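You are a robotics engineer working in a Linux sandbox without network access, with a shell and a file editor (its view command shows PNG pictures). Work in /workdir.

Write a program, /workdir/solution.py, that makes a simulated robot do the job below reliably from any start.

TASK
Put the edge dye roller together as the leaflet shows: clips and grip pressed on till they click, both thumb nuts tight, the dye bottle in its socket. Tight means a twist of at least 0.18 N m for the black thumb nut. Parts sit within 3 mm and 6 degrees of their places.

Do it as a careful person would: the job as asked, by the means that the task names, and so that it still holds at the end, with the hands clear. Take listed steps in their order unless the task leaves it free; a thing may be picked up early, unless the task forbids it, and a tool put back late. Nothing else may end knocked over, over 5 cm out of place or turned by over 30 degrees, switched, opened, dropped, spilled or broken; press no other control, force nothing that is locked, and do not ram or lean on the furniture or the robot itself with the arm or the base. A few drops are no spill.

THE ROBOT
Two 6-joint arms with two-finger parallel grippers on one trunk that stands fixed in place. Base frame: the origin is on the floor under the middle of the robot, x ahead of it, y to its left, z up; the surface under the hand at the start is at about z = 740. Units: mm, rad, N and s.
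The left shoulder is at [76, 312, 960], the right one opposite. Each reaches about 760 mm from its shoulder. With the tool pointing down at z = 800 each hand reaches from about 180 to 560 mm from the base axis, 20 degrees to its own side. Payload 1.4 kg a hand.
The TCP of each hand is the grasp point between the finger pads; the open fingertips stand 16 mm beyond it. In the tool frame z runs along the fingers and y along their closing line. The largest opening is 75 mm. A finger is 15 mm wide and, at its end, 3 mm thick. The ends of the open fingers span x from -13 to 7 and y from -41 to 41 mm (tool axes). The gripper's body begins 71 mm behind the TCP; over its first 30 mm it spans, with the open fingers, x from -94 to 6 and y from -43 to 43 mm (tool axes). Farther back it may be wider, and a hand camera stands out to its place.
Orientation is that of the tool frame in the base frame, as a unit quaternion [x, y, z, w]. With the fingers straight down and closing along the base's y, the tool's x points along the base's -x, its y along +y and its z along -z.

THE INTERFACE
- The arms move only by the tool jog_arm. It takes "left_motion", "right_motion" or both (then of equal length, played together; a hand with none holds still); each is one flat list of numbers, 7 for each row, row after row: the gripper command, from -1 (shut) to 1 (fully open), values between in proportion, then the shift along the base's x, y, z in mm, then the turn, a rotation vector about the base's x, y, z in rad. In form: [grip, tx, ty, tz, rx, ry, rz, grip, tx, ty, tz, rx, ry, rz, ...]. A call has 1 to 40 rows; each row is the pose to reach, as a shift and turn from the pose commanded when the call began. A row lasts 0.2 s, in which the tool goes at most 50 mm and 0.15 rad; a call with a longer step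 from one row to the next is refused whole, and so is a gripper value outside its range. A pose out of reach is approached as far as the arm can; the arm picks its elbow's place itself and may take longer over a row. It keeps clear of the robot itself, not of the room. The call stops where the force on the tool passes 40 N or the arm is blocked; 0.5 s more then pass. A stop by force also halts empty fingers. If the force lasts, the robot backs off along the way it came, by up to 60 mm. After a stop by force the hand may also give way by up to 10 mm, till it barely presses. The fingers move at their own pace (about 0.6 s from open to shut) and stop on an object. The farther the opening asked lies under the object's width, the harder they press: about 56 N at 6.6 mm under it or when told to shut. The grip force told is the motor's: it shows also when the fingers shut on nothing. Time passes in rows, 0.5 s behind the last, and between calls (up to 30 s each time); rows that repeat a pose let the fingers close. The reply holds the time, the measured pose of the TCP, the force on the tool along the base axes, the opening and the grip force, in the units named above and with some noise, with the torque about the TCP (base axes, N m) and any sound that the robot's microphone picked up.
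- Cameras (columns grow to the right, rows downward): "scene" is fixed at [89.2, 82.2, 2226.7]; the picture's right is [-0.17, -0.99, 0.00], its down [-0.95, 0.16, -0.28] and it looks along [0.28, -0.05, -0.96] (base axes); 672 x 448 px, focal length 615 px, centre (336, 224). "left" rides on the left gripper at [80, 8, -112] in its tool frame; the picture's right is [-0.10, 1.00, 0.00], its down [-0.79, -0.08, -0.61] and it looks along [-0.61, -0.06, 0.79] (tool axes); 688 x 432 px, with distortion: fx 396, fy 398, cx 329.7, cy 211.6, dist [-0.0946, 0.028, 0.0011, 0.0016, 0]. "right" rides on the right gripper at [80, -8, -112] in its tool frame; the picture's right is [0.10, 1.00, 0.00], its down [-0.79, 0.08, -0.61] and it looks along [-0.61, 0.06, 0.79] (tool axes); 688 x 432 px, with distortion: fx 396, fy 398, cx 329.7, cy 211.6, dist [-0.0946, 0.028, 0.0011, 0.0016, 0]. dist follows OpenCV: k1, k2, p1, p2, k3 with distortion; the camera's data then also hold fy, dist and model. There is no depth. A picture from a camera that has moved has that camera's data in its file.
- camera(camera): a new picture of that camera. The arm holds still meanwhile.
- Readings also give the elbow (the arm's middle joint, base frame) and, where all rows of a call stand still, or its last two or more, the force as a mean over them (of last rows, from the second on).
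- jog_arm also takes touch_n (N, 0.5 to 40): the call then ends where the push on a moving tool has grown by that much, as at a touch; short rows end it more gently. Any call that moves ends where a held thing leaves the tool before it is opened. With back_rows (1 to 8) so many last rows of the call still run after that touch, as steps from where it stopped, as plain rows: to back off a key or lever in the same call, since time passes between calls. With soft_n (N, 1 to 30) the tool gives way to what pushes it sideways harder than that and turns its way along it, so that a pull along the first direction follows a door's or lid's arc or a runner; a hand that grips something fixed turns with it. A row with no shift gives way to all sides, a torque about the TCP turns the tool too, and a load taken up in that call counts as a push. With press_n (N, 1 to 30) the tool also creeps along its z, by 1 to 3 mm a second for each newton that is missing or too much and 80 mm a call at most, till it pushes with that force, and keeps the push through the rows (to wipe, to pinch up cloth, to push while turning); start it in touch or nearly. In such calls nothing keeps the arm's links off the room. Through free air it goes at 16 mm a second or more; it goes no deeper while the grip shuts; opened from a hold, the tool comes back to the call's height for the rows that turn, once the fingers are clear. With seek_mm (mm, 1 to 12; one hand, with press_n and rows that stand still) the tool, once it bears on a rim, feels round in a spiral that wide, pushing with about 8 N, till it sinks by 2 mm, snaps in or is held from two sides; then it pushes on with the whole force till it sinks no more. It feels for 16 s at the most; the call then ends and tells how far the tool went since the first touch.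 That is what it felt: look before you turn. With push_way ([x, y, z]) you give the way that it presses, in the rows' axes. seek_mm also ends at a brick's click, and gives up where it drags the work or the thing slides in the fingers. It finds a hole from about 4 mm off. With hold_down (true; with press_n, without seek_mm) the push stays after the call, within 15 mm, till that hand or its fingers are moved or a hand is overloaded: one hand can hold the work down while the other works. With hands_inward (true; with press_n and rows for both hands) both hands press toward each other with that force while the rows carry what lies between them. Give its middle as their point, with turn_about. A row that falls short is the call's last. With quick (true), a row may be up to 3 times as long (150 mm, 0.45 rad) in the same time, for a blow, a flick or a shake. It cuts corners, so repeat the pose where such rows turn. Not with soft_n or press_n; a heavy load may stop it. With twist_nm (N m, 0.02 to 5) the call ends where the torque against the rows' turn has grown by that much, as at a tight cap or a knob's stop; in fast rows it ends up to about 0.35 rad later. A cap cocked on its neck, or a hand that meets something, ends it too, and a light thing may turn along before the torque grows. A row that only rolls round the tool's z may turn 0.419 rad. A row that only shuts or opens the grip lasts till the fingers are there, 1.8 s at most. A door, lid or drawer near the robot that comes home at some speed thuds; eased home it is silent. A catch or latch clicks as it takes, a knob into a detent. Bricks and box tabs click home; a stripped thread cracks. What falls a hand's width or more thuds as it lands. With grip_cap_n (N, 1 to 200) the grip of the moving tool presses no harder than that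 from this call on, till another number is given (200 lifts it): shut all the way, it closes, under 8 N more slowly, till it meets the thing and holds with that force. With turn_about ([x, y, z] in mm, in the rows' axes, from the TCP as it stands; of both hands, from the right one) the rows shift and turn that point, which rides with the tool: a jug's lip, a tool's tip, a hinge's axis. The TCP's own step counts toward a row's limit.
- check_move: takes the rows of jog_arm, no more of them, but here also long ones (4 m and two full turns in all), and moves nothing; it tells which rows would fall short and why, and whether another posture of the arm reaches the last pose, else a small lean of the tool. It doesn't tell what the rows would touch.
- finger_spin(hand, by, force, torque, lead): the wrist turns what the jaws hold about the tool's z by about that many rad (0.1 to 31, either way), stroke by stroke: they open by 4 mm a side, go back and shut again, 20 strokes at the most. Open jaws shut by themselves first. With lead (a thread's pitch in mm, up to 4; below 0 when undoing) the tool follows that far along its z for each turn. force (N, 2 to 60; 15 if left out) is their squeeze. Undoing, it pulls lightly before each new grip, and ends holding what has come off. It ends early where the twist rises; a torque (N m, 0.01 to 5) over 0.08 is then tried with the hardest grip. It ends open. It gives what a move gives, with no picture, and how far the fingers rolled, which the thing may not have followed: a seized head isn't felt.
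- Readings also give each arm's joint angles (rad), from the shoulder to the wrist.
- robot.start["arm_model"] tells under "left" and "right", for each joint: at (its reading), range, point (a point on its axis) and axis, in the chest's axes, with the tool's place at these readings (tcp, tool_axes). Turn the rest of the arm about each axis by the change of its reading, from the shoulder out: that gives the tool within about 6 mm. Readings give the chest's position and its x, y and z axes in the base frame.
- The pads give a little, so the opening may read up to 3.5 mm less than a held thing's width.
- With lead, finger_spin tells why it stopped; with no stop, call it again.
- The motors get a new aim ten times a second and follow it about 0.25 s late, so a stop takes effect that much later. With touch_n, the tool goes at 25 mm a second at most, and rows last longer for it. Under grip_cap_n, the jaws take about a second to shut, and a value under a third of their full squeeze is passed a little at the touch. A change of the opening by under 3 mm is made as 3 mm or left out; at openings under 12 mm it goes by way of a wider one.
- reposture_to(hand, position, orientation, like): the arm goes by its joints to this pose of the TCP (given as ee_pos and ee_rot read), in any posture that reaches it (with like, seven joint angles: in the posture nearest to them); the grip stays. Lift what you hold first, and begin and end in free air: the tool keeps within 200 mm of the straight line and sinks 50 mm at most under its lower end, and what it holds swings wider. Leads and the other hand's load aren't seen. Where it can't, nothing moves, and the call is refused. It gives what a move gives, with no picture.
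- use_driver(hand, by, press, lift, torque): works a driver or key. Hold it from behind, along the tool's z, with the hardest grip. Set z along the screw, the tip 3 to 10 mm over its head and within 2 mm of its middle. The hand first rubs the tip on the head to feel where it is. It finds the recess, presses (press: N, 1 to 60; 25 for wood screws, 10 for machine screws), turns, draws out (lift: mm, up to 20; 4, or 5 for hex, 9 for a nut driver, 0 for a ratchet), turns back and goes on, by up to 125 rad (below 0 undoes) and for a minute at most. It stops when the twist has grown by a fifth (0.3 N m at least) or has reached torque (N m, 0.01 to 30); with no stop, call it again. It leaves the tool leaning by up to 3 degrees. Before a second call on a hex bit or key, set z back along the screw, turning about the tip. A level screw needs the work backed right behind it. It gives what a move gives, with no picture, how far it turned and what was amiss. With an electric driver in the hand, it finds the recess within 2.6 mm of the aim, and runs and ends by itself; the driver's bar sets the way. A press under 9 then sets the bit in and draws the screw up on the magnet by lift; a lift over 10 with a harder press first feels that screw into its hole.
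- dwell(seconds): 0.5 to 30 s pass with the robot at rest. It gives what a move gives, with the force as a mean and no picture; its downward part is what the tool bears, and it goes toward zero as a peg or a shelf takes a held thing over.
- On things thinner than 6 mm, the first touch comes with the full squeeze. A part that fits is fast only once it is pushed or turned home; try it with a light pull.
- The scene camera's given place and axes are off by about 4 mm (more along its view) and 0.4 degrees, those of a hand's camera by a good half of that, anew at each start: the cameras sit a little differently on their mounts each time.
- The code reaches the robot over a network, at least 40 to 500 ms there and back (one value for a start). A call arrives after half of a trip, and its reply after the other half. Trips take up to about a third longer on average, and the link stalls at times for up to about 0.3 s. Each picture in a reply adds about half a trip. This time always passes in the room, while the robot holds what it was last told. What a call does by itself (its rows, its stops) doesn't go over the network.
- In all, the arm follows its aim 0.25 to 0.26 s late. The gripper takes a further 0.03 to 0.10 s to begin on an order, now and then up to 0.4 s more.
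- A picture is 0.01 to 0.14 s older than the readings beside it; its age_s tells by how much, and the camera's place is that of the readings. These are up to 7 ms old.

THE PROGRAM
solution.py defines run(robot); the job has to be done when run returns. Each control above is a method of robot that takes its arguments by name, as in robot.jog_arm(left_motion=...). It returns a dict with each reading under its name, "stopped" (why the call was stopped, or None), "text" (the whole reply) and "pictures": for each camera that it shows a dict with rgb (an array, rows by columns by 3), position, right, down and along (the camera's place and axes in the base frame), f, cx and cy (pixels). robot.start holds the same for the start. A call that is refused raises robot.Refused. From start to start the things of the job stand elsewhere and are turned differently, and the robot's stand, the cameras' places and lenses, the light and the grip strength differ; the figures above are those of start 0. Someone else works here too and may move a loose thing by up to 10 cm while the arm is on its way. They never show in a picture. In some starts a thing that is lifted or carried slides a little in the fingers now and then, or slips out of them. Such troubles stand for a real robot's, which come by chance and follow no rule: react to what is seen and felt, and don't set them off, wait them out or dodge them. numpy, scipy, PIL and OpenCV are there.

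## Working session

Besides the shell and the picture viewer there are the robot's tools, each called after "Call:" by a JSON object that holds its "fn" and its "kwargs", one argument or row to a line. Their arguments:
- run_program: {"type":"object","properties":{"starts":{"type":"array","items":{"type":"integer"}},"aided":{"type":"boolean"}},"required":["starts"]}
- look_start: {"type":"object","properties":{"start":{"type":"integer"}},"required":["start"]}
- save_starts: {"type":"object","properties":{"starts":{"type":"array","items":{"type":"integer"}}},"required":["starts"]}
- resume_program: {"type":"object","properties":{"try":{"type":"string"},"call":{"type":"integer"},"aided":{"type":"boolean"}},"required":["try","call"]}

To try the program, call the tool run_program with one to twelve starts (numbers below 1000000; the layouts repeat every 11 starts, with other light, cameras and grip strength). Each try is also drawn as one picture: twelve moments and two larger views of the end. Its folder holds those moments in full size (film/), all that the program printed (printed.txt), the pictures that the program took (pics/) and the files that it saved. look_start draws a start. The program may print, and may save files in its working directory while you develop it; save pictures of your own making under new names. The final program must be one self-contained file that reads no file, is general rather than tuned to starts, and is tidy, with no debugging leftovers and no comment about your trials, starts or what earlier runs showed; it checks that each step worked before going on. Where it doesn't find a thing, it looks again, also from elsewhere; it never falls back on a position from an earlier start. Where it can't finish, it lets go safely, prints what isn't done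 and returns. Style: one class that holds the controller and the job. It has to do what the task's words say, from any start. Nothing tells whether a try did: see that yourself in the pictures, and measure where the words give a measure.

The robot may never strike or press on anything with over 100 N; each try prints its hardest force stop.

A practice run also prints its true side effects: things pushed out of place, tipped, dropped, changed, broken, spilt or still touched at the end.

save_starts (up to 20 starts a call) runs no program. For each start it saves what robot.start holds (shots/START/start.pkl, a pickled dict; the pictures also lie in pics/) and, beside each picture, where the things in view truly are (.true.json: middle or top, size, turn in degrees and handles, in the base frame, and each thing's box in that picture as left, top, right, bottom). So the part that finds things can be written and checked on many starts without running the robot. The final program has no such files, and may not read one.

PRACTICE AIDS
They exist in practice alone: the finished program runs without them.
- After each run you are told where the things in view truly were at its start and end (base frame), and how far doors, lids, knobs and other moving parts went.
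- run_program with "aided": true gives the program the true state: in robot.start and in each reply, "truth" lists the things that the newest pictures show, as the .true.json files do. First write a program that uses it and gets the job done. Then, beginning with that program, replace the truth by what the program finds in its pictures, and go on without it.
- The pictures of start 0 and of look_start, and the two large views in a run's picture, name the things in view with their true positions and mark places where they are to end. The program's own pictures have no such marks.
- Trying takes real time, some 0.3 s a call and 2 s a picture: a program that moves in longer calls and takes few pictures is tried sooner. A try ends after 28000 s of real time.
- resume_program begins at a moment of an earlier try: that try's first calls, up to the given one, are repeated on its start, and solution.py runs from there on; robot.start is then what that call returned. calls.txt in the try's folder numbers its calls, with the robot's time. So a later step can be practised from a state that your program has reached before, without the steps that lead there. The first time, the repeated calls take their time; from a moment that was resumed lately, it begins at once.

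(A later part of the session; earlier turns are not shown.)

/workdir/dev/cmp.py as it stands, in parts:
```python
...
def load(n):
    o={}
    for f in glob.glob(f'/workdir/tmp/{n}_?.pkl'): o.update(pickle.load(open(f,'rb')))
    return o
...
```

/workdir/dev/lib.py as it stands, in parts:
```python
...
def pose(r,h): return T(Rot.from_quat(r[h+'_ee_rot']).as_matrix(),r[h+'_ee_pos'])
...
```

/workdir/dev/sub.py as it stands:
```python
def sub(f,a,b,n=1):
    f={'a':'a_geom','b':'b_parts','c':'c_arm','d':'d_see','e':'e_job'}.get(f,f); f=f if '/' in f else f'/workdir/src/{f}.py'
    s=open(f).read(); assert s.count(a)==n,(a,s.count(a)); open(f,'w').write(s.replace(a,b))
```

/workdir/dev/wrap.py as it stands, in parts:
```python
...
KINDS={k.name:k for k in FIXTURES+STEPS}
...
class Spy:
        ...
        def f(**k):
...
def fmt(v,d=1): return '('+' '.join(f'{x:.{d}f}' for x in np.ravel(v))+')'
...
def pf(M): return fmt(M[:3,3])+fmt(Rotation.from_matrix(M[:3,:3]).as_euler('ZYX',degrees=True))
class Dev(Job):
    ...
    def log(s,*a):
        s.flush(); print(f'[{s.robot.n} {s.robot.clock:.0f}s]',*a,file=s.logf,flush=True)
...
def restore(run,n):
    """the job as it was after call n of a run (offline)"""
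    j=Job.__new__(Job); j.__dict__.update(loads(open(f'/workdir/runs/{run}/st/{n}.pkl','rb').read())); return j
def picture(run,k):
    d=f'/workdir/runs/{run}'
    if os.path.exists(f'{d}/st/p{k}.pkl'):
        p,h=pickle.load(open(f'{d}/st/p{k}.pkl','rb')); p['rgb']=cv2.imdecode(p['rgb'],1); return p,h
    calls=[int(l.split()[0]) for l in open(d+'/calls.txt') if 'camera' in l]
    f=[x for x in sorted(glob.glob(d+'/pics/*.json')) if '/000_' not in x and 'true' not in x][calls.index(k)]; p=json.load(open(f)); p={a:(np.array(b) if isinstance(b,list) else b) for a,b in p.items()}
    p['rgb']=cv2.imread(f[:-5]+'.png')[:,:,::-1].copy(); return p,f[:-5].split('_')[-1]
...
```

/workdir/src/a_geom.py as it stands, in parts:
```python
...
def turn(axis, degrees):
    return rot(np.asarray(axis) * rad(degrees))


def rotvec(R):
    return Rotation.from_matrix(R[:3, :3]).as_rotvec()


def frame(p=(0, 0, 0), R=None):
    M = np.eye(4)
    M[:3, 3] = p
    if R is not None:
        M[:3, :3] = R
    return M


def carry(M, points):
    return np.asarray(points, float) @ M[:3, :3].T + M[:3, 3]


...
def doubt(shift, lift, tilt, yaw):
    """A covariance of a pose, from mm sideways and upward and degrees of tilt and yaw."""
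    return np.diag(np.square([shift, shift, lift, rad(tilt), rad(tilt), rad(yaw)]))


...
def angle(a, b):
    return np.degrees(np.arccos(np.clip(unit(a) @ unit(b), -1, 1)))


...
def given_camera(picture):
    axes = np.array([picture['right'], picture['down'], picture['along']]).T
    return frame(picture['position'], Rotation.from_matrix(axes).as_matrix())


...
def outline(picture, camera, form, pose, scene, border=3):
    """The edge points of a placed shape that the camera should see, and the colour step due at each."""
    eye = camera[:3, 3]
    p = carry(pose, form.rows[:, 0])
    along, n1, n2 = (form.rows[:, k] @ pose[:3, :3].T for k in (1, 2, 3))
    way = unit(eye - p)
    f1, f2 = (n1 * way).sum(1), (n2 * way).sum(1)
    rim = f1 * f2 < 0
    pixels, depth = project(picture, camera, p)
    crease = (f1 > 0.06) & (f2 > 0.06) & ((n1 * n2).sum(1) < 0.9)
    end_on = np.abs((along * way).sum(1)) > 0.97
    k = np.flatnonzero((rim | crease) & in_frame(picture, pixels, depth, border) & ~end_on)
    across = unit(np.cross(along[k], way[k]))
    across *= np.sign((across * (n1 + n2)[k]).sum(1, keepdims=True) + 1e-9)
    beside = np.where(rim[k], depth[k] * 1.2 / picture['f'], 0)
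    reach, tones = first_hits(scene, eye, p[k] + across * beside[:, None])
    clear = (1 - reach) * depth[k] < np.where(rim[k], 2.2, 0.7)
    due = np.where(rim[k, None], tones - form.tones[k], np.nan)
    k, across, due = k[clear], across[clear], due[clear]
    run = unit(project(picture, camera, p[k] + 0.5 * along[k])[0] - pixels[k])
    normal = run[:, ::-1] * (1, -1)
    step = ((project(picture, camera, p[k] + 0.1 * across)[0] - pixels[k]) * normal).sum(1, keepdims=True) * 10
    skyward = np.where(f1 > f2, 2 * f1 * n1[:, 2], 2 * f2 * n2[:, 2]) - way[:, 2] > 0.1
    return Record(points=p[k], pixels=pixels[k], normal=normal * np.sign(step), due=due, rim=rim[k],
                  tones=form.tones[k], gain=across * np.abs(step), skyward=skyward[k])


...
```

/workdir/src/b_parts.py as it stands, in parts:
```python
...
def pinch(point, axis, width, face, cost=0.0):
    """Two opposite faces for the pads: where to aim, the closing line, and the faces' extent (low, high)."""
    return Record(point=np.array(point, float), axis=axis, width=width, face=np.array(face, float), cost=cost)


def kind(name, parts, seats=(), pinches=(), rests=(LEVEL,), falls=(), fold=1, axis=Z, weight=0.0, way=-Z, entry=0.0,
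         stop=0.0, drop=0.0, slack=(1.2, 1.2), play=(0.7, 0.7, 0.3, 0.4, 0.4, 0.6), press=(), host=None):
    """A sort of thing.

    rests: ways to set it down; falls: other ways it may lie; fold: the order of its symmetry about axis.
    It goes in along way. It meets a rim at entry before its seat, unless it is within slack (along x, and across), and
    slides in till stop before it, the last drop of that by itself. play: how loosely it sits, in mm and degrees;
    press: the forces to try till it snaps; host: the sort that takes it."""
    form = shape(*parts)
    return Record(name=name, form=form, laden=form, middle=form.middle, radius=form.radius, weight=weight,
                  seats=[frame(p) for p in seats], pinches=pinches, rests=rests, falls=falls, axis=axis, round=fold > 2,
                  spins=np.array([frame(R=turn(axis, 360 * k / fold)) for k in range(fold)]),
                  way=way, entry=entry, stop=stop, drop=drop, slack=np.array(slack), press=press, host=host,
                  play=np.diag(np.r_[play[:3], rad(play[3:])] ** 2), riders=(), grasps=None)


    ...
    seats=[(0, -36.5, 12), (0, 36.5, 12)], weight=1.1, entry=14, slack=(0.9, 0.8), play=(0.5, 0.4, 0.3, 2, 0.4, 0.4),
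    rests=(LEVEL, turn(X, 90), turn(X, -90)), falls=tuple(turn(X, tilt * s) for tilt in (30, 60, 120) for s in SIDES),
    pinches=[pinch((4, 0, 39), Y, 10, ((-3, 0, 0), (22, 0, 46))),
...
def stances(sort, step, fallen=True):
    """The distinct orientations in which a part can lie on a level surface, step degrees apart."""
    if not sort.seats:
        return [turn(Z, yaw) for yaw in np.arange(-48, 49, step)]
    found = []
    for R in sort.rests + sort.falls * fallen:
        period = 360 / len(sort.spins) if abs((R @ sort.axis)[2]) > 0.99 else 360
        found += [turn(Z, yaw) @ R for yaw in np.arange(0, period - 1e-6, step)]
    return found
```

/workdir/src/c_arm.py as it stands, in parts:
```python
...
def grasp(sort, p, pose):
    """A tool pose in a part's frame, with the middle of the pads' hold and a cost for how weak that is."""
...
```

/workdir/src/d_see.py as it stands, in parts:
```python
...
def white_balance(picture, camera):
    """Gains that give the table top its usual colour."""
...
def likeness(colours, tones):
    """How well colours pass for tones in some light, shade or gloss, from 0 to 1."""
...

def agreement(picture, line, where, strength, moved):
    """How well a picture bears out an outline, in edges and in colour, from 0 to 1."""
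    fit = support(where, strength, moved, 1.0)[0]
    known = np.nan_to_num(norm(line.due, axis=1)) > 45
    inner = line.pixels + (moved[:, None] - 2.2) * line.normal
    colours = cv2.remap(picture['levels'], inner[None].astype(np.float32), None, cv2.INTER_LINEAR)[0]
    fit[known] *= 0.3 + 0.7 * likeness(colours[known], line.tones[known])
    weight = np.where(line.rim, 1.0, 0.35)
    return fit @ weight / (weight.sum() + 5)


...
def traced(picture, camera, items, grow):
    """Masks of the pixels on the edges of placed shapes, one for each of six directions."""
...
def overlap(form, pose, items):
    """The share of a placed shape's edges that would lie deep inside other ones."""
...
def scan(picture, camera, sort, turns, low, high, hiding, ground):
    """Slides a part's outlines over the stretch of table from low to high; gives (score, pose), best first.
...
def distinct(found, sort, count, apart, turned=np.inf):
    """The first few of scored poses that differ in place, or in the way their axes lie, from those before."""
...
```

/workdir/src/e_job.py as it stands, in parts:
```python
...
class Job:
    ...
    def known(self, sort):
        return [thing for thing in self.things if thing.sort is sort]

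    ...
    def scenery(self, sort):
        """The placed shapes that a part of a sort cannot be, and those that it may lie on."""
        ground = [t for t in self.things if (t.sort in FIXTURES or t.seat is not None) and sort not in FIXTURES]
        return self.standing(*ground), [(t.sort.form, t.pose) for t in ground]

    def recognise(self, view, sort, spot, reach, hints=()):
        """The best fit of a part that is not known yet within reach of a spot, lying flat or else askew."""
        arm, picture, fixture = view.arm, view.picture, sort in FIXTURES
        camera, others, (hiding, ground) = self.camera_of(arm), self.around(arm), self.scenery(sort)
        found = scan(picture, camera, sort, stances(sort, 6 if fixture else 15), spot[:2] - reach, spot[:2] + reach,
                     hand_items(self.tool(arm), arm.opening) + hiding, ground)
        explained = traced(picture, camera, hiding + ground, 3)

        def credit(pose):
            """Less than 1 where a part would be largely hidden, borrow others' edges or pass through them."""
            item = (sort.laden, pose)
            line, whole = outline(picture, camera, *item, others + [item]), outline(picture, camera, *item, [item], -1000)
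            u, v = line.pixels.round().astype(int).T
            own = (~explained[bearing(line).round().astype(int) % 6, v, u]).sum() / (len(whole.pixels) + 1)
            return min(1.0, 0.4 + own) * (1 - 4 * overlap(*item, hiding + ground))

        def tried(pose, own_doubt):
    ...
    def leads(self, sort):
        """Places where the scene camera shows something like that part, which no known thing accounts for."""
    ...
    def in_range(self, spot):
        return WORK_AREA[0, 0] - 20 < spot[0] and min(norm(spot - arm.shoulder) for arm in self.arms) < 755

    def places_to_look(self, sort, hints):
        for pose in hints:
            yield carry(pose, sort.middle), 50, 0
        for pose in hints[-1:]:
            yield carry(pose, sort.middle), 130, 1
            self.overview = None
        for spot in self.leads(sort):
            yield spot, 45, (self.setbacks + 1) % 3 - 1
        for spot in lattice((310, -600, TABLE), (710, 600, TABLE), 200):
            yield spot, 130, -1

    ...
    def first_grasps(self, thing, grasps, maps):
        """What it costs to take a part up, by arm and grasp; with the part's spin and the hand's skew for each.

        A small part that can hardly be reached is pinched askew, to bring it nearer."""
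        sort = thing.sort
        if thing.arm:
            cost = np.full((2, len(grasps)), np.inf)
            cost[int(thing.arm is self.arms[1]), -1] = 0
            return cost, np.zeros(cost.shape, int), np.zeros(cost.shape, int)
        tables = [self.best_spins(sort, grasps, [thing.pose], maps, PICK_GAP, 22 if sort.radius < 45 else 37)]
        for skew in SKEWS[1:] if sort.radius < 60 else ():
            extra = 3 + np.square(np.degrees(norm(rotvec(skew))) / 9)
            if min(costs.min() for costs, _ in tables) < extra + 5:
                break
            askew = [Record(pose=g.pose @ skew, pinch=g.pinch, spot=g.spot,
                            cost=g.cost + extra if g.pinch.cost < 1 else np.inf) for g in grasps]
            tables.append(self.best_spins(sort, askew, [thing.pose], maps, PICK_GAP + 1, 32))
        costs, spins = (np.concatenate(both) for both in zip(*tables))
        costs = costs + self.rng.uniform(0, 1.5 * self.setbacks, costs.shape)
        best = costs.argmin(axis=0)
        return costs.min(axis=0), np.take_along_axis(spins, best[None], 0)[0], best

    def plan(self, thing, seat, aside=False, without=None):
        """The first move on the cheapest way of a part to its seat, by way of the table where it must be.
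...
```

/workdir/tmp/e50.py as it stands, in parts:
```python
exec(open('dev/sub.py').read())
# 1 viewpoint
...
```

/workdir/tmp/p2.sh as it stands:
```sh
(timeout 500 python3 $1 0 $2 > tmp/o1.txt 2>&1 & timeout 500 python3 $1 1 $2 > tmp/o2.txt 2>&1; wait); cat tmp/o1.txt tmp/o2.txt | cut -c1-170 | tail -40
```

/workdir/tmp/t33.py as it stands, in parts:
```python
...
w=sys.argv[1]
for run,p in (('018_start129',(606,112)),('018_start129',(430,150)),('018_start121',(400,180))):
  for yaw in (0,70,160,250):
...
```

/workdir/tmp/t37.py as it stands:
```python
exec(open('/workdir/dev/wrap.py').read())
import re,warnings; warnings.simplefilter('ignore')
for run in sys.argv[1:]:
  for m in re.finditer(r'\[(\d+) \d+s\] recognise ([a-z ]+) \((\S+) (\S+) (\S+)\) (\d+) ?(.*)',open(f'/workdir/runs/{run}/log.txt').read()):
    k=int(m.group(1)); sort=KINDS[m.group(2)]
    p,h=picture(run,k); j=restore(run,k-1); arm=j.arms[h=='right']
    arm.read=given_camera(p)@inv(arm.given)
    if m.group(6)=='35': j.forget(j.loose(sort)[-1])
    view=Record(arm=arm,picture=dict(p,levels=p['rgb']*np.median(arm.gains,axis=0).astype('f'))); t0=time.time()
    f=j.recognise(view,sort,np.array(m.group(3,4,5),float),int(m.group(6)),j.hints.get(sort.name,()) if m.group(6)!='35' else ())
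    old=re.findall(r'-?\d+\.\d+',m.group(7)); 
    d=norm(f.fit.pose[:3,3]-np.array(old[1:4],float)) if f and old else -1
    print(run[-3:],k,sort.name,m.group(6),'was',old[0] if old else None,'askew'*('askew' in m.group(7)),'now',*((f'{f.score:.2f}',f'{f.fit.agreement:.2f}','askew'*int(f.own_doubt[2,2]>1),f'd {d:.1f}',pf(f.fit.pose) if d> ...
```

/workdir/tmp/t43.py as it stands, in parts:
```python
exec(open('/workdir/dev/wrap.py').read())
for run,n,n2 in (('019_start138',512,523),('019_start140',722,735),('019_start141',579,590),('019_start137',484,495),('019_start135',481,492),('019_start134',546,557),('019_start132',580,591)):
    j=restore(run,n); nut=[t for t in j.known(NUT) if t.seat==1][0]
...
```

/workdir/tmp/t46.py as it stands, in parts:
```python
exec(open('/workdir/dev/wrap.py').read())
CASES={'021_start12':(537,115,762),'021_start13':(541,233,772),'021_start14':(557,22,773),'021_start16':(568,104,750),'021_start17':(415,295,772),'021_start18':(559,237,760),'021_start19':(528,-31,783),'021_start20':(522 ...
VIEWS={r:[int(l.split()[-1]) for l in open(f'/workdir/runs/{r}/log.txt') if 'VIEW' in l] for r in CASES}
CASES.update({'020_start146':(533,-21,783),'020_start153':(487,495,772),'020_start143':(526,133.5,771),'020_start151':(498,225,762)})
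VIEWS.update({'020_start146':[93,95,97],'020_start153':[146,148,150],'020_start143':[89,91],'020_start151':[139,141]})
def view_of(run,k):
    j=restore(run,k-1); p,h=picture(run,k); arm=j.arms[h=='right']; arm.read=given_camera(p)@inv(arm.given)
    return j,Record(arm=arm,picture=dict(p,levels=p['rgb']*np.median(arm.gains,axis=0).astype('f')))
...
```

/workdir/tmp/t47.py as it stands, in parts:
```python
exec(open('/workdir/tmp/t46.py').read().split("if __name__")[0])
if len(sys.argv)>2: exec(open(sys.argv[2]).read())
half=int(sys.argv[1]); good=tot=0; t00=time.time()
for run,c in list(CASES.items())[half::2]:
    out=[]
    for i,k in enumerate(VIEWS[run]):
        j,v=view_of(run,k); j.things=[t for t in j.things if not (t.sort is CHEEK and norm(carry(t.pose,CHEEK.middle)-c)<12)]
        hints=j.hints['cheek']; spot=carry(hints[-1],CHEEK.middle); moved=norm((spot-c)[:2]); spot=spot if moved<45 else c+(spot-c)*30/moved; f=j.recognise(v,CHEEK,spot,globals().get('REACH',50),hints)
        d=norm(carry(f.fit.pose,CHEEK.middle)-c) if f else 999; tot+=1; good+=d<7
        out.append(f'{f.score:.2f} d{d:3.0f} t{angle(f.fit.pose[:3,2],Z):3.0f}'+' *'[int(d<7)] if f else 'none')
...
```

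View /workdir/tmp/a.png

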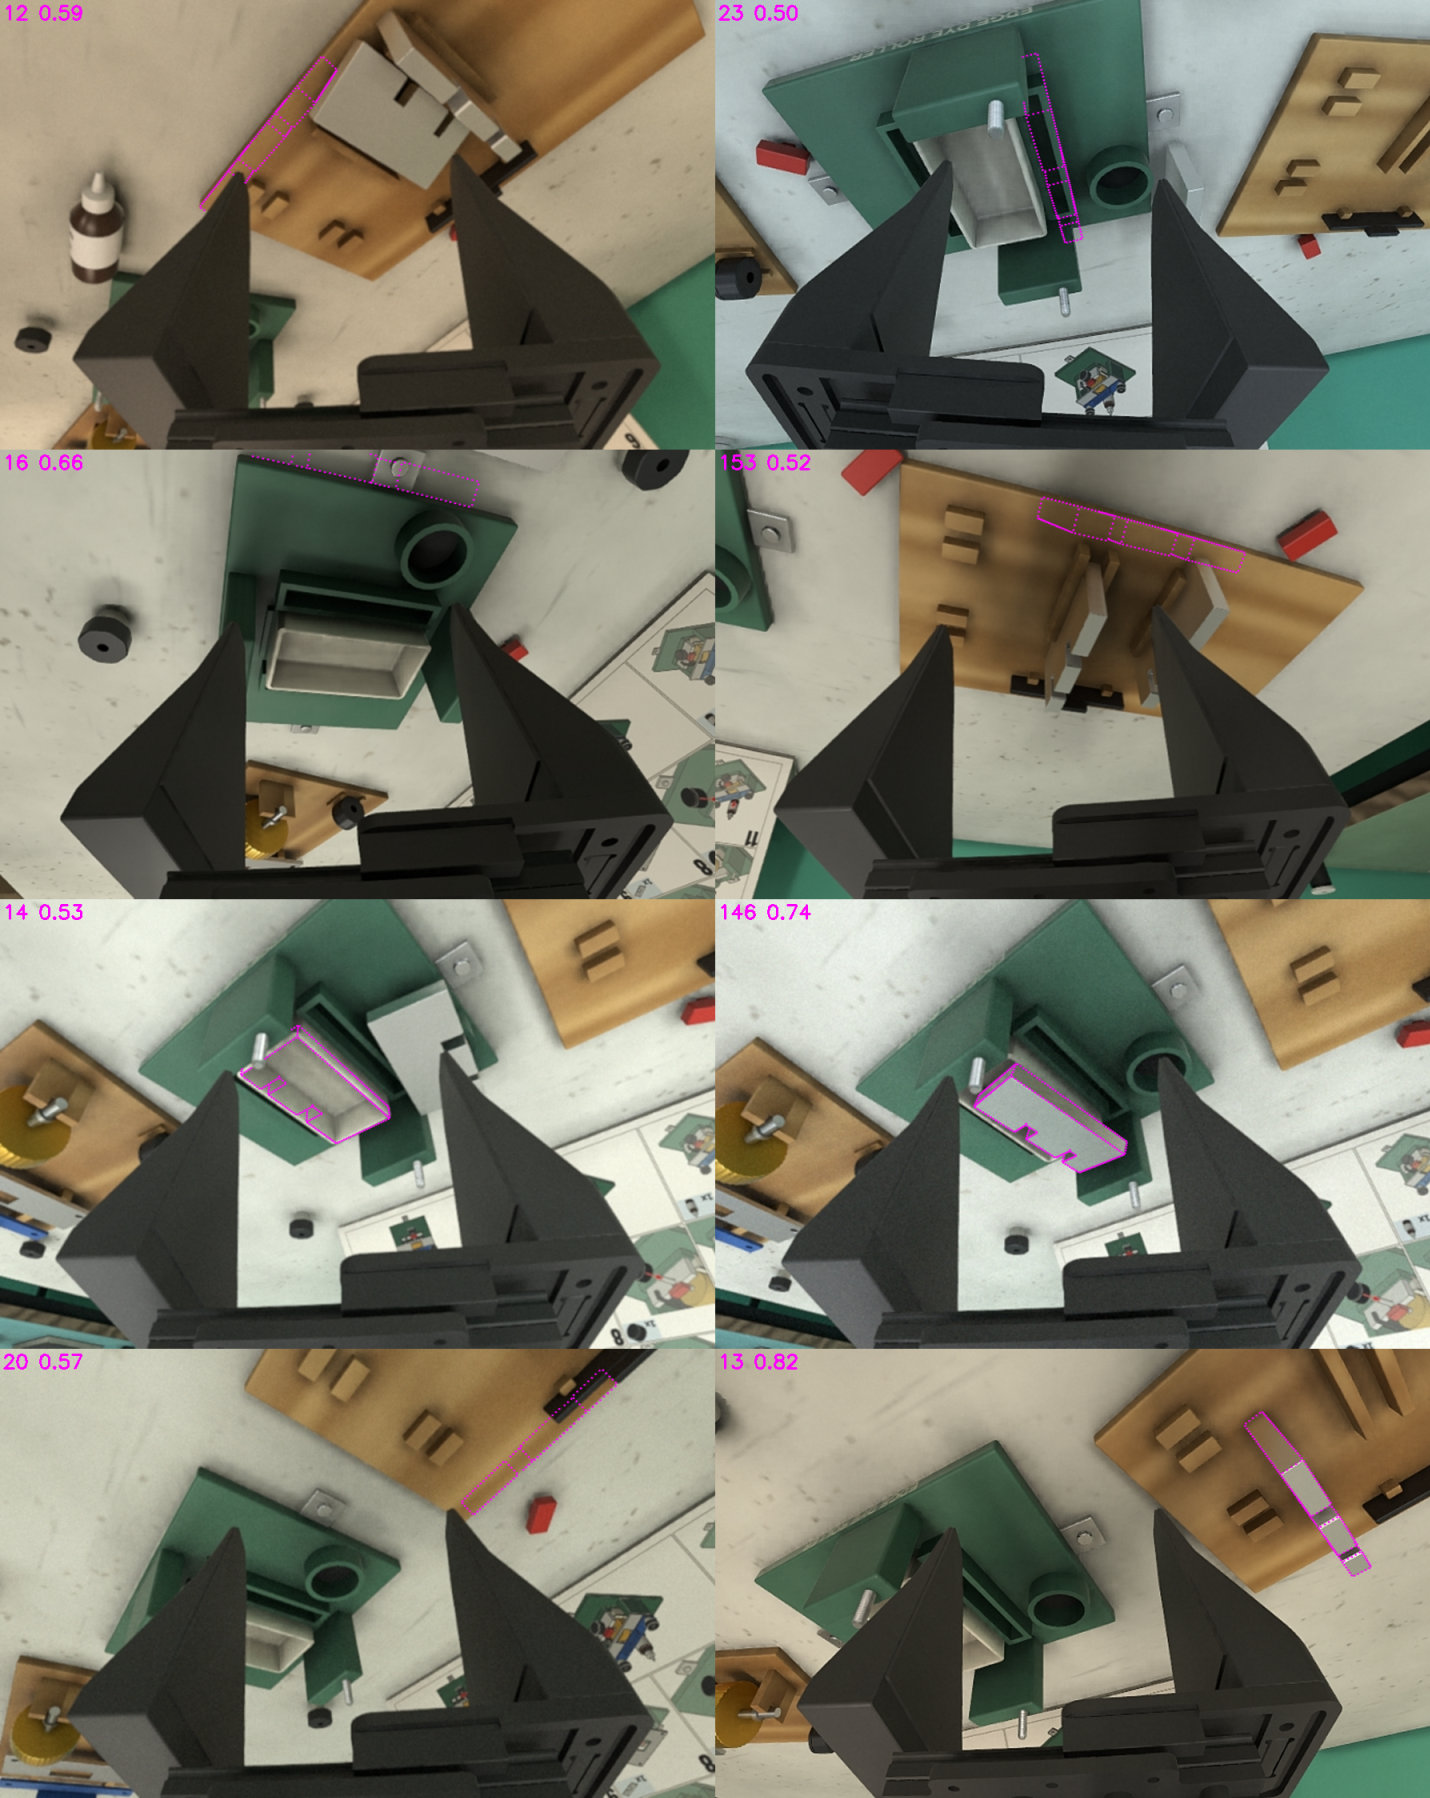

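```bash
cd /workdir; python3 - <<'E'
exec(open('dev/sub.py').read())
sub('d',"""    inner = line.pixels + (moved[:, None] - 2.2) * line.normal
    colours = cv2.remap(picture['levels'], inner[None].astype(np.float32), None, cv2.INTER_LINEAR)[0]
    fit[known] *= 0.3 + 0.7 * likeness(colours[known], line.tones[known])
""","""    fit[known] *= 0.3 + 0.7 * likeness(colours_inside(picture, line, moved[:, None])[known], line.tones[known])
""")
sub('d','''def agreement(''','''def colours_inside(picture, line, moved=0.0):
    inner = line.pixels + (moved - 2.2) * line.normal
    return cv2.remap(picture['levels'], inner[None].astype(np.float32), None, cv2.INTER_LINEAR)[0]


def agreement(''')
sub('e',"""            return min(1.0, 0.4 + own) * (1 - 4 * overlap(*item, hiding + ground))
""","""            shine = likeness(colours_inside(picture, line)[line.skyward], TONES['ceiling'])
            return (min(1.0, 0.4 + own) * min(1.0, 0.4 + (shine.sum() + 20) / (len(shine) + 20))
                    * (1 - 4 * overlap(*item, hiding + ground)))
""")
sub('e','''"""Less than 1 where a part would be largely hidden, borrow others' edges or pass through them."""''','''"""Less than 1 where a part would be largely hidden, borrow edges, lack its shine or pass through things."""''')
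sub('e',"explained = traced(picture, camera, hiding + ground, 3)","explained = traced(picture, camera, hiding + ground, 4)")
sub('a',"skyward=skyward[k])","skyward=(skyward & np.isnan(form.tones[:, 0]))[k])")
sub('a',"""    \"\"\"The edge points of a placed shape that the camera should see, and the colour step due at each.\"\"\"""","""    \"\"\"The edge points of a placed shape that the camera should see, and the colour step due at each.

    Steel has no tone of its own; the points where it mirrors the ceiling are marked skyward.\"\"\"""")
s=open('tmp/t46.py').read().replace("'020_start146':(533,-21,783)","'020_start146':(542,-42,785)"); open('tmp/t46.py','w').write(s)
E
bash tmp/p2.sh tmp/t47.py
cat > tmp/t51.py <<'E'
exec(open('/workdir/tmp/t46.py').read().split("if __name__")[0])
import warnings; warnings.simplefilter('ignore')
half=int(sys.argv[1]); T=pickle.load(open(f'/workdir/tmp/true{half}.pkl','rb'))
if half==0: T['020_start146']=(0,95,frame((536.7,-20.4,790.9),Rotation.from_euler('ZYX',(11.5,-8.6,103.3),degrees=True).as_matrix()))
for run,(ag,k,true) in T.items():
    c=carry(true,CHEEK.middle); j,v=view_of(run,k); j.things=[t for t in j.things if not (t.sort is CHEEK and norm(carry(t.pose,CHEEK.middle)-c)<12)]
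    t=j.add(CHEEK,true,doubt(1,1,1,1)); t0=time.time(); free=[s for s in (0,1) if s not in [x.seat for x in j.known(CHEEK)]]
    m=j.plan(t,free[0])
    print(run[9:],pf(true),'tilt of face',round(angle(true[:3,1]*np.sign(true[2,1]),Z)),*((f'cost {m.cost:.1f} seat {m.seat} w {m.grasp.pinch.width} skew',fmt(np.degrees(rotvec(m.skew)),0),'z',fmt((true@m.spin@m.grasp.pose@m.skew)[:3,2],2)) if m else ('NONE',)),f'{time.time()-t0:.0f}s',flush=True)
E
bash tmp/p2.sh tmp/t51.py
```

```text
12   moved  26 | 0.76 d  1 t109* | 0.81 d  3 t109* | 0.43 d  8 t 90 
14   moved  43 | 0.49 d 72 t 88  | 0.65 d  3 t 88* | 0.69 d  2 t 90*
17   moved   8 | 0.71 d  3 t  0* | 0.71 d  3 t  1* | 0.70 d  3 t  1*
19   moved  21 | 0.78 d  4 t113* | 0.85 d  1 t113* | 0.79 d  4 t113*
21   moved  18 | 0.76 d  1 t 66* | 0.73 d  2 t 65* | 0.75 d  4 t 66*
23   moved 108 | 0.65 d  3 t  0* | 0.35 d 59 t121  | 0.45 d 95 t119 
146  moved  30 | 0.76 d  1 t103* | 0.74 d  1 t103* | 0.77 d  3 t103*
143  moved   2 | 0.76 d  2 t  0* | 0.69 d  1 t  0*
19 23 116 s
13   moved 128 | 0.82 d 17 t  3  | 0.71 d  2 t  0* | 0.30 d100 t 60 
16   moved 124 | 0.69 d  6 t 77* | 0.32 d 60 t 30  | 0.66 d 72 t 22 
18   moved 144 | 0.64 d  3 t 91* | 0.72 d  2 t 91* | 0.46 d 56 t107 
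20   moved 157 | 0.85 d  3 t109* | 0.82 d  1 t109* | 0.39 d 98 t 44 
22   moved  67 | 0.61 d  2 t  0* | 0.39 d 18 t118  | 0.71 d  3 t  0*
27   moved 117 | 0.53 d  2 t  0* | 0.74 d  3 t  0* | 0.28 d 85 t120 
153  moved  22 | 0.73 d  5 t  0* | 0.44 d 92 t 26  | 0.77 d  2 t  1*
151  moved  32 | 0.82 d  5 t113* | 0.82 d  5 t113*
14 23 113 s
12 (531.7 94.3 769.8)(-13.4 0.5 -109.0) tilt of face 19 NONE 2s
14 (552.6 0.0 773.9)(-11.4 0.2 -90.1) tilt of face 0 NONE 1s
17 (415.6 297.6 748.0)(10.4 -0.2 0.2) tilt of face 90 cost 2.4 seat 0 w 10 skew (0 0 0) z (0.60 0.11 -0.79) 0s
19 (542.9 -15.4 790.6)(-34.8 17.8 113.5) tilt of face 29 NONE 1s
21 (501.3 198.9 773.0)(-33.3 -17.7 64.5) tilt of face 31 NONE 1s
23 (556.9 -83.7 738.2)(-2.5 -0.0 0.2) tilt of face 90 cost 1.7 seat 0 w 10 skew (0 0 0) z (0.38 -0.01 -0.92) 0s
146 (536.7 -20.4 790.9)(11.5 -8.6 103.3) tilt of face 16 NONE 1s
143 (527.7 134.5 746.2)(-5.4 -0.6 -0.0) tilt of face 90 cost 3.4 seat 0 w 10 skew (0 0 0) z (0.71 -0.07 -0.70) 0s
13 (542.2 234.4 745.6)(18.3 -0.4 -0.1) tilt of face 90 cost 3.1 seat 0 w 10 skew (0 0 0) z (0.58 0.19 -0.79) 1s
16 (573.7 82.1 742.5)(1.2 -1.2 -77.2) tilt of face 13 NONE 2s
18 (555.1 213.9 757.8)(-12.3 7.2 -91.0) tilt of face 7 NONE 1s
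20 (523.9 318.0 767.0)(-0.5 -0.5 -109.3) tilt of face 19 NONE 2s
22 (471.1 242.8 749.4)(-9.7 -0.5 10.7) tilt of face 79 cost 3.3 seat 0 w 10 skew (0 0 0) z (0.72 0.01 -0.69) 0s
27 (495.1 230.2 748.5)(-1.3 -0.1 0.2) tilt of face 90 cost 2.9 seat 0 w 10 skew (0 0 0) z (0.71 -0.01 -0.71) 0s
153 (486.4 499.7 748.0)(3.8 -0.2 0.3) tilt of face 90 cost 1.4 seat 0 w 10 skew (0 0 0) z (0.26 0.02 -0.96) 0s
151 (496.4 205.3 770.7)(8.8 -0.3 -112.9) tilt of face 23 NONE 1s
```

```bash
cd /workdir; grep -v '^       pic' runs/020_start151/log.txt | sed -n '/DROP/,/fit the roller/p' | grep -v 'lower\|peck\|wiggle' | cut -c1-200 | head -50; cat src/c_arm.py | sed -n '/^def grasps_of/,/^def [a-z]/p'
```

```text
[133 298s] DROP cheek (499.5 195.2 866.8)(12.7 -0.4 -0.6)
[134 299s]    !! heard: thud
[136 301s] LOST cheek has slipped out
[136 301s] MISHAP the cheek has slipped out
[137 304s] == find the cheek
[139 307s] recognise cheek (504 194 764) 50 0.83 (495.7 204.1 770.6)(8.6 -0.3 -112.9) askew
       cheek:0.82(-0.4 2.0 15.9)23.1
[141 311s] FOUND cheek (495.5 204.0 770.9)(8.6 -0.4 -113.0)
[141 311s] == fit the cheek
[141 311s] PICK cheek (495.5 204.0 770.9)(8.6 -0.4 -113.0) left seat None cost 37.1 w 46 skew (0 0 0) z (0.19 -0.36 -0.91) x (-0.97 -0.20 -0.13) -> z (0.00 -0.13 -0.99) x (0.00 0.99 -0.13)
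[153 330s] held open 45.1 vs plan (-0.5 -0.1 0.6)(-0.4 -0.2 -0.4)
[163 350s] == find the cheek
[165 352s] recognise cheek (307 -61 745) 50 0.64 (284.1 -61.7 744.9)(-90.6 -0.8 -90.5) 
       cheek:0.64(0.4 -0.4 -0.4)0.9
[167 356s] FOUND cheek (283.9 -61.7 744.7)(-90.7 -0.7 -90.4)
[167 356s] == fit the cheek
[167 356s] PICK cheek (283.9 -61.7 744.7)(-90.7 -0.7 -90.4) right seat None cost 21.4 w 46 skew (0 0 0) z (-0.01 -0.51 -0.86) x (-0.01 -0.86 0.51) -> z (-0.43 0.75 -0.50) x (0.25 -0.43 -0.87)
[179 385s] held open 45.4 vs plan (-0.8 0.1 0.6)(0.2 -0.7 0.2)
[190 408s] == find the cheek
[192 412s] recognise cheek (307 77 787) 50 0.66 (289.5 64.8 784.7)(177.3 89.7 147.1) 
       cheek:0.66(-1.6 -2.0 -0.2)0.3
[194 415s] FOUND cheek (289.4 64.6 785.0)(-177.2 89.8 152.7)
[194 415s] == fit the cheek
[194 415s] PICK cheek (289.4 64.6 785.0)(-177.2 89.8 152.7) left seat 0 cost 4.6 w 10 skew (0 0 0) z (-0.44 -0.25 -0.86) x (-0.75 -0.43 0.50) -> z (0.86 -0.00 -0.50) x (-0.50 -0.00 -0.86)
[208 444s] held open 9.6 vs plan (0.3 0.0 0.9)(0.3 0.6 -0.2)
[216 461s] lined up cheek 0 (-0.3 -0.6 18.8)(-0.0 -1.3 0.0) 1 F (1.1 -1.6 -1.9) lag (-1.6 -0.6 -1.3)
[225 491s] in cheek 0 (4.3 1.1 3.3)(0.5 -0.0 0.1) 5 F (0.1 -0.5 0.3) lag (2.0 -0.7 4.3)
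[231 499s] released cheek 0 (3.4 -0.4 -0.6)(-0.3 -0.0 -0.1) 0.70 0.70 [ 0.2 -0.2 -0.1]
       cheek:0.70(0.2 -0.2 -0.0)0.3
[231 499s] == fit the roller
def grasps_of(sort):
    """All grasps of a part; those that follow each other differ by one step of lean about the closing line."""
    if sort.grasps is None:
        sort.grasps = []
        for p, depth, flip, lean in product(sort.pinches, (1, 3, 5.5, 8.5, 12.5), SIDES, np.arange(0, 360, LEAN_STEP)):
            z = turn(p.axis, lean) @ (X if p.axis[2] else -Z)
            R = np.array([np.cross(p.axis * flip, z), p.axis * flip, z]).T
            sort.grasps.append(grasp(sort, p, frame(p.point - R @ (0.5, 0, FINGERTIP - depth), R)))
    return sort.grasps


# ---------------------------------------------------------------- free space
# What stands on the table is kept as a map of heights, one cell a square millimetre.

MAP_CORNER, MAP_SIZE = np.array([130, -840]), (800, 1680)
MARGINS = (1, 2, 4, 8)


def height_maps(items):
```

```bash
cd /workdir; python3 - <<'E'
exec(open('dev/sub.py').read())
sub('b',"rests=(LEVEL, turn(X, 90), turn(X, -90)), falls=","rests=(LEVEL, turn(X, 90), turn(X, -90)), stands=(turn(Y, 90), turn(Y, -90)),\n    falls=")
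sub('b',"""rests=(LEVEL,), falls=(), fold=1, axis=Z, weight=0.0, way=-Z, entry=0.0,
         stop=0.0, drop=0.0, slack=(1.2, 1.2), play=(0.7, 0.7, 0.3, 0.4, 0.4, 0.6), press=(), host=None):""","""rests=(LEVEL,), falls=(), stands=(), fold=1, axis=Z, weight=0.0, way=-Z,
         entry=0.0, stop=0.0, drop=0.0, slack=(1.2, 1.2), play=(0.7, 0.7, 0.3, 0.4, 0.4, 0.6), press=(), host=None):""")
sub('b',"""    rests: ways to set it down; falls: other ways it may lie; fold: the order of its symmetry about axis.
""","""    rests: ways it may lie or be set down; falls: ways it comes to lie only by a fall; stands: only by a hand;
    fold: the order of its symmetry about axis.
""")
sub('b',"rests=rests, falls=falls, axis=axis, round=fold > 2,\n                  spins","rests=rests, falls=falls, stands=stands, axis=axis,\n                  round=fold > 2, spins")
sub('b',"for R in sort.rests + sort.falls * fallen:","for R in sort.rests + (sort.falls if fallen else sort.stands):")
E
bash tmp/p2.sh tmp/t51.py
cat > tmp/t52.py <<'E'
exec(open('/workdir/tmp/t46.py').read().split("if __name__")[0])
half=int(sys.argv[1])
for run,c in list(CASES.items())[half:12:2]:
    k=[int(l.split()[-1]) for l in open(f'/workdir/runs/{run}/log.txt') if 'SCENE' in l][0]
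    j=restore(run,k-1); p,h=picture(run,k); j.overview=dict(p,levels=p['rgb']*white_balance(p,given_camera(p))); t0=time.time()
    print(run,[round(norm((s-c)[:2])) for s in j.leads(CHEEK)],f'{time.time()-t0:.0f}s',flush=True)
E
bash tmp/p2.sh tmp/t52.py
```

```text
12 (531.7 94.3 769.8)(-13.4 0.5 -109.0) tilt of face 19 NONE 4s
14 (552.6 0.0 773.9)(-11.4 0.2 -90.1) tilt of face 0 cost 20.4 seat None w 46 skew (0 0 0) z (0.85 -0.17 -0.50) 3s
17 (415.6 297.6 748.0)(10.4 -0.2 0.2) tilt of face 90 cost 2.4 seat 0 w 10 skew (0 0 0) z (0.60 0.11 -0.79) 0s
19 (542.9 -15.4 790.6)(-34.8 17.8 113.5) tilt of face 29 cost 26.2 seat None w 46 skew (0 0 0) z (0.55 -0.04 -0.83) 3s
21 (501.3 198.9 773.0)(-33.3 -17.7 64.5) tilt of face 31 cost 37.3 seat None w 46 skew (0 0 0) z (0.10 -0.57 -0.81) 3s
23 (556.9 -83.7 738.2)(-2.5 -0.0 0.2) tilt of face 90 cost 1.7 seat 0 w 10 skew (0 0 0) z (0.38 -0.01 -0.92) 0s
146 (536.7 -20.4 790.9)(11.5 -8.6 103.3) tilt of face 16 cost 31.1 seat None w 46 skew (0 0 0) z (0.75 0.32 -0.57) 3s
143 (527.7 134.5 746.2)(-5.4 -0.6 -0.0) tilt of face 90 cost 3.4 seat 0 w 10 skew (0 0 0) z (0.71 -0.07 -0.70) 0s
13 (542.2 234.4 745.6)(18.3 -0.4 -0.1) tilt of face 90 cost 3.1 seat 0 w 10 skew (0 0 0) z (0.58 0.19 -0.79) 1s
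16 (573.7 82.1 742.5)(1.2 -1.2 -77.2) tilt of face 13 NONE 4s
18 (555.1 213.9 757.8)(-12.3 7.2 -91.0) tilt of face 7 cost 18.9 seat None w 46 skew (0 0 0) z (0.78 -0.18 -0.61) 3s
20 (523.9 318.0 767.0)(-0.5 -0.5 -109.3) tilt of face 19 NONE 4s
22 (471.1 242.8 749.4)(-9.7 -0.5 10.7) tilt of face 79 cost 3.3 seat 0 w 10 skew (0 0 0) z (0.72 0.01 -0.69) 0s
27 (495.1 230.2 748.5)(-1.3 -0.1 0.2) tilt of face 90 cost 2.9 seat 0 w 10 skew (0 0 0) z (0.71 -0.01 -0.71) 0s
153 (486.4 499.7 748.0)(3.8 -0.2 0.3) tilt of face 90 cost 1.4 seat 0 w 10 skew (0 0 0) z (0.26 0.02 -0.96) 0s
151 (496.4 205.3 770.7)(8.8 -0.3 -112.9) tilt of face 23 cost 37.3 seat None w 46 skew (0 0 0) z (-0.06 -0.40 -0.91) 3s
021_start12 [574, 494, 392, 580, 142, 81] 5s
021_start14 [782, 332, 635, 631, 126, 170] 5s
021_start17 [942, 961, 939, 700, 183, 436] 5s
021_start19 [134, 430, 235, 102, 100, 218] 5s
021_start21 [668, 709, 672, 662] 5s
021_start23 [591, 579, 309, 185, 404, 307] 5s
021_start13 [461, 535, 423, 265, 461, 234] 4s
021_start16 [534, 4, 326, 243, 165, 157] 5s
021_start18 [881, 231, 406, 167, 499, 180] 5s
021_start20 [500, 589, 108, 291, 267, 317] 5s
021_start22 [943, 941, 944, 202, 939, 198] 5s
021_start27 [130, 172, 955, 98, 117, 67] 5s
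```

```bash
cd /workdir; python3 - <<'E'
exec(open('dev/sub.py').read())
sub('e',"""        for pose in hints[-1:]:
            yield carry(pose, sort.middle), 130, 1
""","""        for pose, side in product(hints[-1:], (1, -1)):
            yield carry(pose, sort.middle), 110, side
""")
sub('e',"22 if sort.radius < 45 else 37)]","22 if sort.radius < 45 else 46)]")
E
cat > tmp/t53.py <<'E'
# leads + recognise regression on logged runs
exec(open('/workdir/dev/wrap.py').read())
import re,warnings; warnings.simplefilter('ignore')
half=int(sys.argv[1])
for run in [f'020_start{s}' for s in range(143,154)][half::2]:
    L=open(f'/workdir/runs/{run}/log.txt').read(); L=L[:L.index('PICK')]
    ks=[int(f.split('/p')[-1][:-4]) for f in glob.glob(f'/workdir/runs/{run}/st/p*.pkl')]; k0=min(k for k in ks if k<12 and picture(run,k)[1]=='scene'); p,_=picture(run,k0); out=[]
    for m in re.finditer(r'\[(\d+) \d+s\] == find the ([a-z ]+)\n(?s:.*?)FOUND [a-z ]+ \((\S+) (\S+) (\S+)\)\((\S+) (\S+) (\S+)\)',L):
        sort=KINDS[m.group(2)]; j=restore(run,max(int(m.group(1)),k0-1)); j.overview=dict(p,levels=p['rgb']*white_balance(p,given_camera(p)))
        c=carry(frame(np.array(m.group(3,4,5),float),Rotation.from_euler('ZYX',np.array(m.group(6,7,8),float),degrees=True).as_matrix()),sort.middle)
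        d=[norm((s-c)[:2]) for s in j.leads(sort)]; r=[i for i,x in enumerate(d) if x<45]
        out.append(f'{sort.name[:6]}:{r[0] if r else "X"}')
    print(run,*out,flush=True)
E
bash tmp/p2.sh tmp/t53.py
```

```text
020_start143 base:0 parts :0 roller:0 bottle:0 trough:X nut:0 nut:0 clip:0 clip:0
020_start145 base:0 parts :0 roller:0 bottle:0 trough:0 nut:0 nut:0 clip:0 clip:0
020_start147 base:0 parts :0 roller:0 bottle:0 trough:0 nut:0 nut:0 clip:0 clip:0
020_start149 base:0 parts :0 roller:0 bottle:0 trough:0 nut:0 nut:0 clip:0 clip:0
020_start151 base:0 parts :0 roller:0 bottle:0 trough:0 nut:0 nut:0 clip:0 clip:0
020_start153 base:0 parts :0 roller:0 bottle:0 trough:0 nut:0 nut:0 clip:0 clip:0
020_start144 base:0 parts :0 roller:0 bottle:0 trough:0 nut:0 nut:0 clip:0 clip:0
020_start146 base:0 parts :0 roller:0 bottle:0 trough:0 nut:0 nut:0 clip:0 clip:0
020_start148 base:0 parts :0 roller:0 bottle:0 trough:0 nut:0 nut:0 clip:0 clip:0
020_start150 base:0 parts :0 roller:0 bottle:0 trough:0 nut:0 nut:0 clip:0 clip:0
020_start152 base:0 parts :0 roller:0 bottle:0 trough:0 nut:0 nut:0 clip:0 clip:1
```

```bash
cd /workdir; (timeout 560 python3 tmp/t37.py 020_start{143,145,147,149,151,154} > tmp/o1.txt 2>&1 & timeout 560 python3 tmp/t37.py 020_start{144,148,150,152} > tmp/o2.txt 2>&1; wait); cat tmp/o1.txt tmp/o2.txt | wc -l; python3 - <<'E'
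import re
for f in ('tmp/o1.txt','tmp/o2.txt'):
    for l in open('/workdir/'+f):
        m=re.search(r'was (\S+) .*now (\S+) \S+ .*d (\S+)',l)
        if not m or m.group(1)=='None' or abs(float(m.group(1))-float(m.group(2)))>0.05 or float(m.group(3))>3: print(l[:150].rstrip())
E
```

```text
133
143 8 parts board 45 was 0.69  now 0.69 0.69  d 9.3 (499.5 271.1 733.3)(-6.0 2.2 0.5) 1s
143 11 roller rest 45 was 0.62  now 0.62 0.62  d 3.4 (547.5 -370.1 738.9)(1.7 0.4 -0.6) 1s
145 8 parts board 45 was 0.72  now 0.72 0.72  d 9.5 (503.4 313.9 733.4)(19.1 1.5 2.8) 1s
145 11 roller rest 45 was 0.63  now 0.63 0.63  d 4.1 (544.9 -344.5 736.7)(-21.1 0.4 -0.6) 1s
145 18 trough 45 was 0.67 askew now 0.53 0.79  d 0.8  1s
145 31 clip 45 was 0.68  now 0.69 0.69  d 3.4 (662.2 -20.4 739.5)(122.5 0.1 -0.2) 1s
147 8 parts board 45 was 0.71  now 0.71 0.71  d 4.5 (492.2 239.1 735.0)(-3.0 1.3 -0.0) 1s
149 7 parts board 45 was 0.68  now 0.68 0.68  d 6.4 (429.8 333.5 733.3)(8.4 0.5 0.1) 1s
149 10 roller rest 45 was 0.68  now 0.68 0.68  d 8.6 (418.1 -289.7 737.7)(-27.2 -0.8 -2.9) 1s
149 17 trough 45 was 0.72  now 0.68 0.68  d 5.7 (646.8 238.1 735.7)(4.4 0.8 -0.3) 1s
149 22 nut 45 was 0.77  now 0.78 0.78  d 4.4 (652.2 -57.8 742.7)(-0.8 -0.2 0.0) 1s
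149 27 nut 45 was 0.74  now 0.73 0.73  d 6.5 (687.7 112.8 745.0)(-0.0 -0.6 -0.2) 1s
149 382 fence 50 was 0.83  now 0.84 0.84  d 3.4 (293.5 -89.1 738.8)(90.1 -1.0 -1.2) 2s
151 8 parts board 45 was 0.72  now 0.72 0.72  d 4.8 (483.5 233.8 738.4)(13.5 -0.7 0.7) 1s
151 23 nut 45 was 0.72  now 0.73 0.73  d 6.8 (657.5 -51.9 739.7)(-0.7 -0.0 0.0) 1s
154 8 parts board 45 was 0.69  now 0.69 0.69  d 7.8 (499.0 271.5 735.9)(-6.2 2.2 1.4) 1s
154 11 roller rest 45 was 0.61  now 0.61 0.61  d 3.5 (546.9 -369.1 739.1)(1.8 0.4 -0.5) 1s
154 18 trough 45 was 0.53  now 0.63 0.73 askew d 3.0  1s
144 35 clip 45 was 0.66  now 0.68 0.68  d 4.2 (660.7 46.0 738.3)(25.3 -0.1 0.1) 1s
148 8 parts board 45 was 0.69  now 0.69 0.69  d 5.9 (538.5 266.0 743.5)(0.3 -2.1 -0.5) 1s
148 11 roller rest 45 was 0.64  now 0.64 0.64  d 3.9 (514.9 -396.5 738.3)(-20.8 0.1 -0.6) 1s
148 306 grip 50 was 0.19  now 0.36 0.36 askew d 63.8 (503.6 -150.4 768.7)(177.3 8.8 -17.9) 2s
148 308 grip 130 was 0.28 askew now 0.32 0.36 askew d 79.4 (532.7 -117.7 795.4)(-99.7 7.3 10.9) 3s
150 17 trough 45 was 0.56  now 0.53 0.71 askew d 8.4 (440.0 486.4 746.4)(104.1 0.1 2.5) 1s
152 10 roller rest 45 was 0.58  now 0.58 0.58  d 9.9 (480.8 -251.9 731.6)(2.6 2.4 -1.7) 1s
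152 25 nut 45 was 0.75  now 0.76 0.76  d 7.5 (695.7 -77.3 741.7)(-0.2 -0.2 -0.1) 1s
152 29 clip 45 was 0.68  now 0.69 0.69  d 6.1 (674.3 241.5 740.4)(132.1 0.1 -0.0) 1s
152 33 clip 45 was None  now 1s
```

```bash
cd /workdir; grep -h 'recognise trough\|FOUND trough' runs/020_start{143,154,145,150}/log.txt | cut -c1-130; grep -h ' trough ' tmp/o1.txt tmp/o2.txt | cut -c1-100; cat > tmp/t54.py <<'E'
exec(open('/workdir/dev/wrap.py').read())
import re
for run in ['020_start143','020_start154','019_start132','018_start121','017_start110']:
    if not os.path.exists(f'/workdir/runs/{run}/log.txt'): continue
    L=open(f'/workdir/runs/{run}/log.txt').read(); L=L[:L.index('PICK')]
    ks=[int(f.split('/p')[-1][:-4]) for f in glob.glob(f'/workdir/runs/{run}/st/p*.pkl')]; k0=min(k for k in ks if k<12 and picture(run,k)[1]=='scene'); p,_=picture(run,k0); out=[]
    m=re.search(r'\[(\d+) \d+s\] == find the (trough)\n(?s:.*?)FOUND [a-z ]+ \((\S+) (\S+) (\S+)\)\((\S+) (\S+) (\S+)\)',L)
    j=restore(run,int(m.group(1))); j.overview=dict(p,levels=p['rgb']*white_balance(p,given_camera(p))); c=np.array(m.group(3,4,5),float)
    found=scan(j.overview,given_camera(p),TROUGH,stances(TROUGH,15),*WORK_AREA,*j.scenery(TROUGH))
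    print(run,c,[(round(float(s),2),round(norm((q[:3,3]-c)[:2])),int(j.in_range(q[:3,3]))) for s,q in distinct(found,TROUGH,12,38)])
E
timeout 100 python3 tmp/t54.py
```

```text
[18 58s] recognise trough (554 448 754) 45 0.59 (554.8 444.0 738.6)(97.1 0.4 0.1) 
[20 63s] recognise trough (555 444 754) 35 0.66 (605.2 462.0 739.8)(90.2 0.1 1.1) 
[20 63s] FOUND trough (605.5 462.0 740.0)(90.2 0.0 0.6)
[18 55s] recognise trough (547 449 754) 45 0.53 (554.3 444.2 738.8)(97.6 0.2 0.3) 
[20 59s] FOUND trough (553.8 444.3 739.6)(97.2 -0.0 0.0)
[18 55s] recognise trough (407 385 754) 45 0.67 (400.0 383.3 747.1)(68.8 -1.3 2.4) askew
[20 60s] FOUND trough (399.4 382.9 748.2)(68.7 -1.0 2.6)
[17 54s] recognise trough (439 495 754) 45 0.56 (445.7 487.2 740.3)(104.2 -0.2 -0.4) 
[19 58s] FOUND trough (444.4 487.0 740.0)(104.4 -0.1 -0.3)
143 18 trough 45 was 0.59  now 0.60 0.64  d 1.2  1s
143 20 trough 35 was 0.66  now 0.66 0.66  d 1.4  1s
145 18 trough 45 was 0.67 askew now 0.53 0.79  d 0.8  1s
147 18 trough 45 was 0.56  now 0.56 0.56  d 2.5  1s
147 64 trough 50 was 0.63  now 0.63 0.63  d 0.1  1s
149 17 trough 45 was 0.72  now 0.68 0.68  d 5.7 (646.8 238.1 735.7)(4.4 0.8 -0.3) 1s
151 18 trough 45 was 0.74 askew now 0.74 0.74 askew d 1.7  1s
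151 60 trough 50 was 0.61  now 0.62 0.62  d 0.7  1s
154 18 trough 45 was 0.53  now 0.63 0.73 askew d 3.0  1s
144 18 trough 45 was 0.81  now 0.84 0.84  d 2.6  1s
144 54 trough 50 was 0.75  now 0.74 0.74  d 0.7  2s
148 18 trough 45 was 0.57  now 0.55 0.58  d 1.0  1s
150 17 trough 45 was 0.56  now 0.53 0.71 askew d 8.4 (440.0 486.4 746.4)(104.1 0.1 2.5) 1s
152 17 trough 45 was 0.69  now 0.71 0.71  d 2.7  1s
020_start143 [605.5 462.  740. ] [(0.57, 53, 1), (0.55, 604, 0), (0.53, 517, 0), (0.53, 635, 1), (0.5, 410, 1), (0.49, 394, 1), (0.47, 300, 0), (0.46, 394, 1), (0.46, 652, 1), (0.46, 562, 0), (0.44, 428, 0), (0.44, 1040, 1)]
020_start154 [553.8 444.3 739.6] [(0.6, 9, 1), (0.57, 328, 0), (0.56, 513, 0), (0.54, 1178, 1), (0.52, 652, 0), (0.52, 423, 0), (0.51, 595, 0), (0.5, 424, 0), (0.47, 622, 1), (0.47, 617, 1), (0.46, 1097, 1), (0.45, 639, 1)]
019_start132 [547.2 440.9 743.9] [(0.66, 20, 1), (0.56, 517, 0), (0.55, 605, 1), (0.51, 611, 1), (0.51, 429, 0), (0.48, 318, 0), (0.47, 560, 0), (0.47, 1167, 1), (0.47, 353, 1), (0.47, 361, 1), (0.46, 346, 1), (0.41, 993, 1)]
018_start121 [551.2 440.6 743.5] [(0.62, 12, 1), (0.54, 514, 0), (0.53, 321, 0), (0.52, 1166, 1), (0.52, 609, 1), (0.51, 605, 1), (0.5, 410, 0), (0.49, 650, 0), (0.49, 357, 1), (0.48, 442, 1), (0.48, 500, 1), (0.47, 399, 0)]
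```

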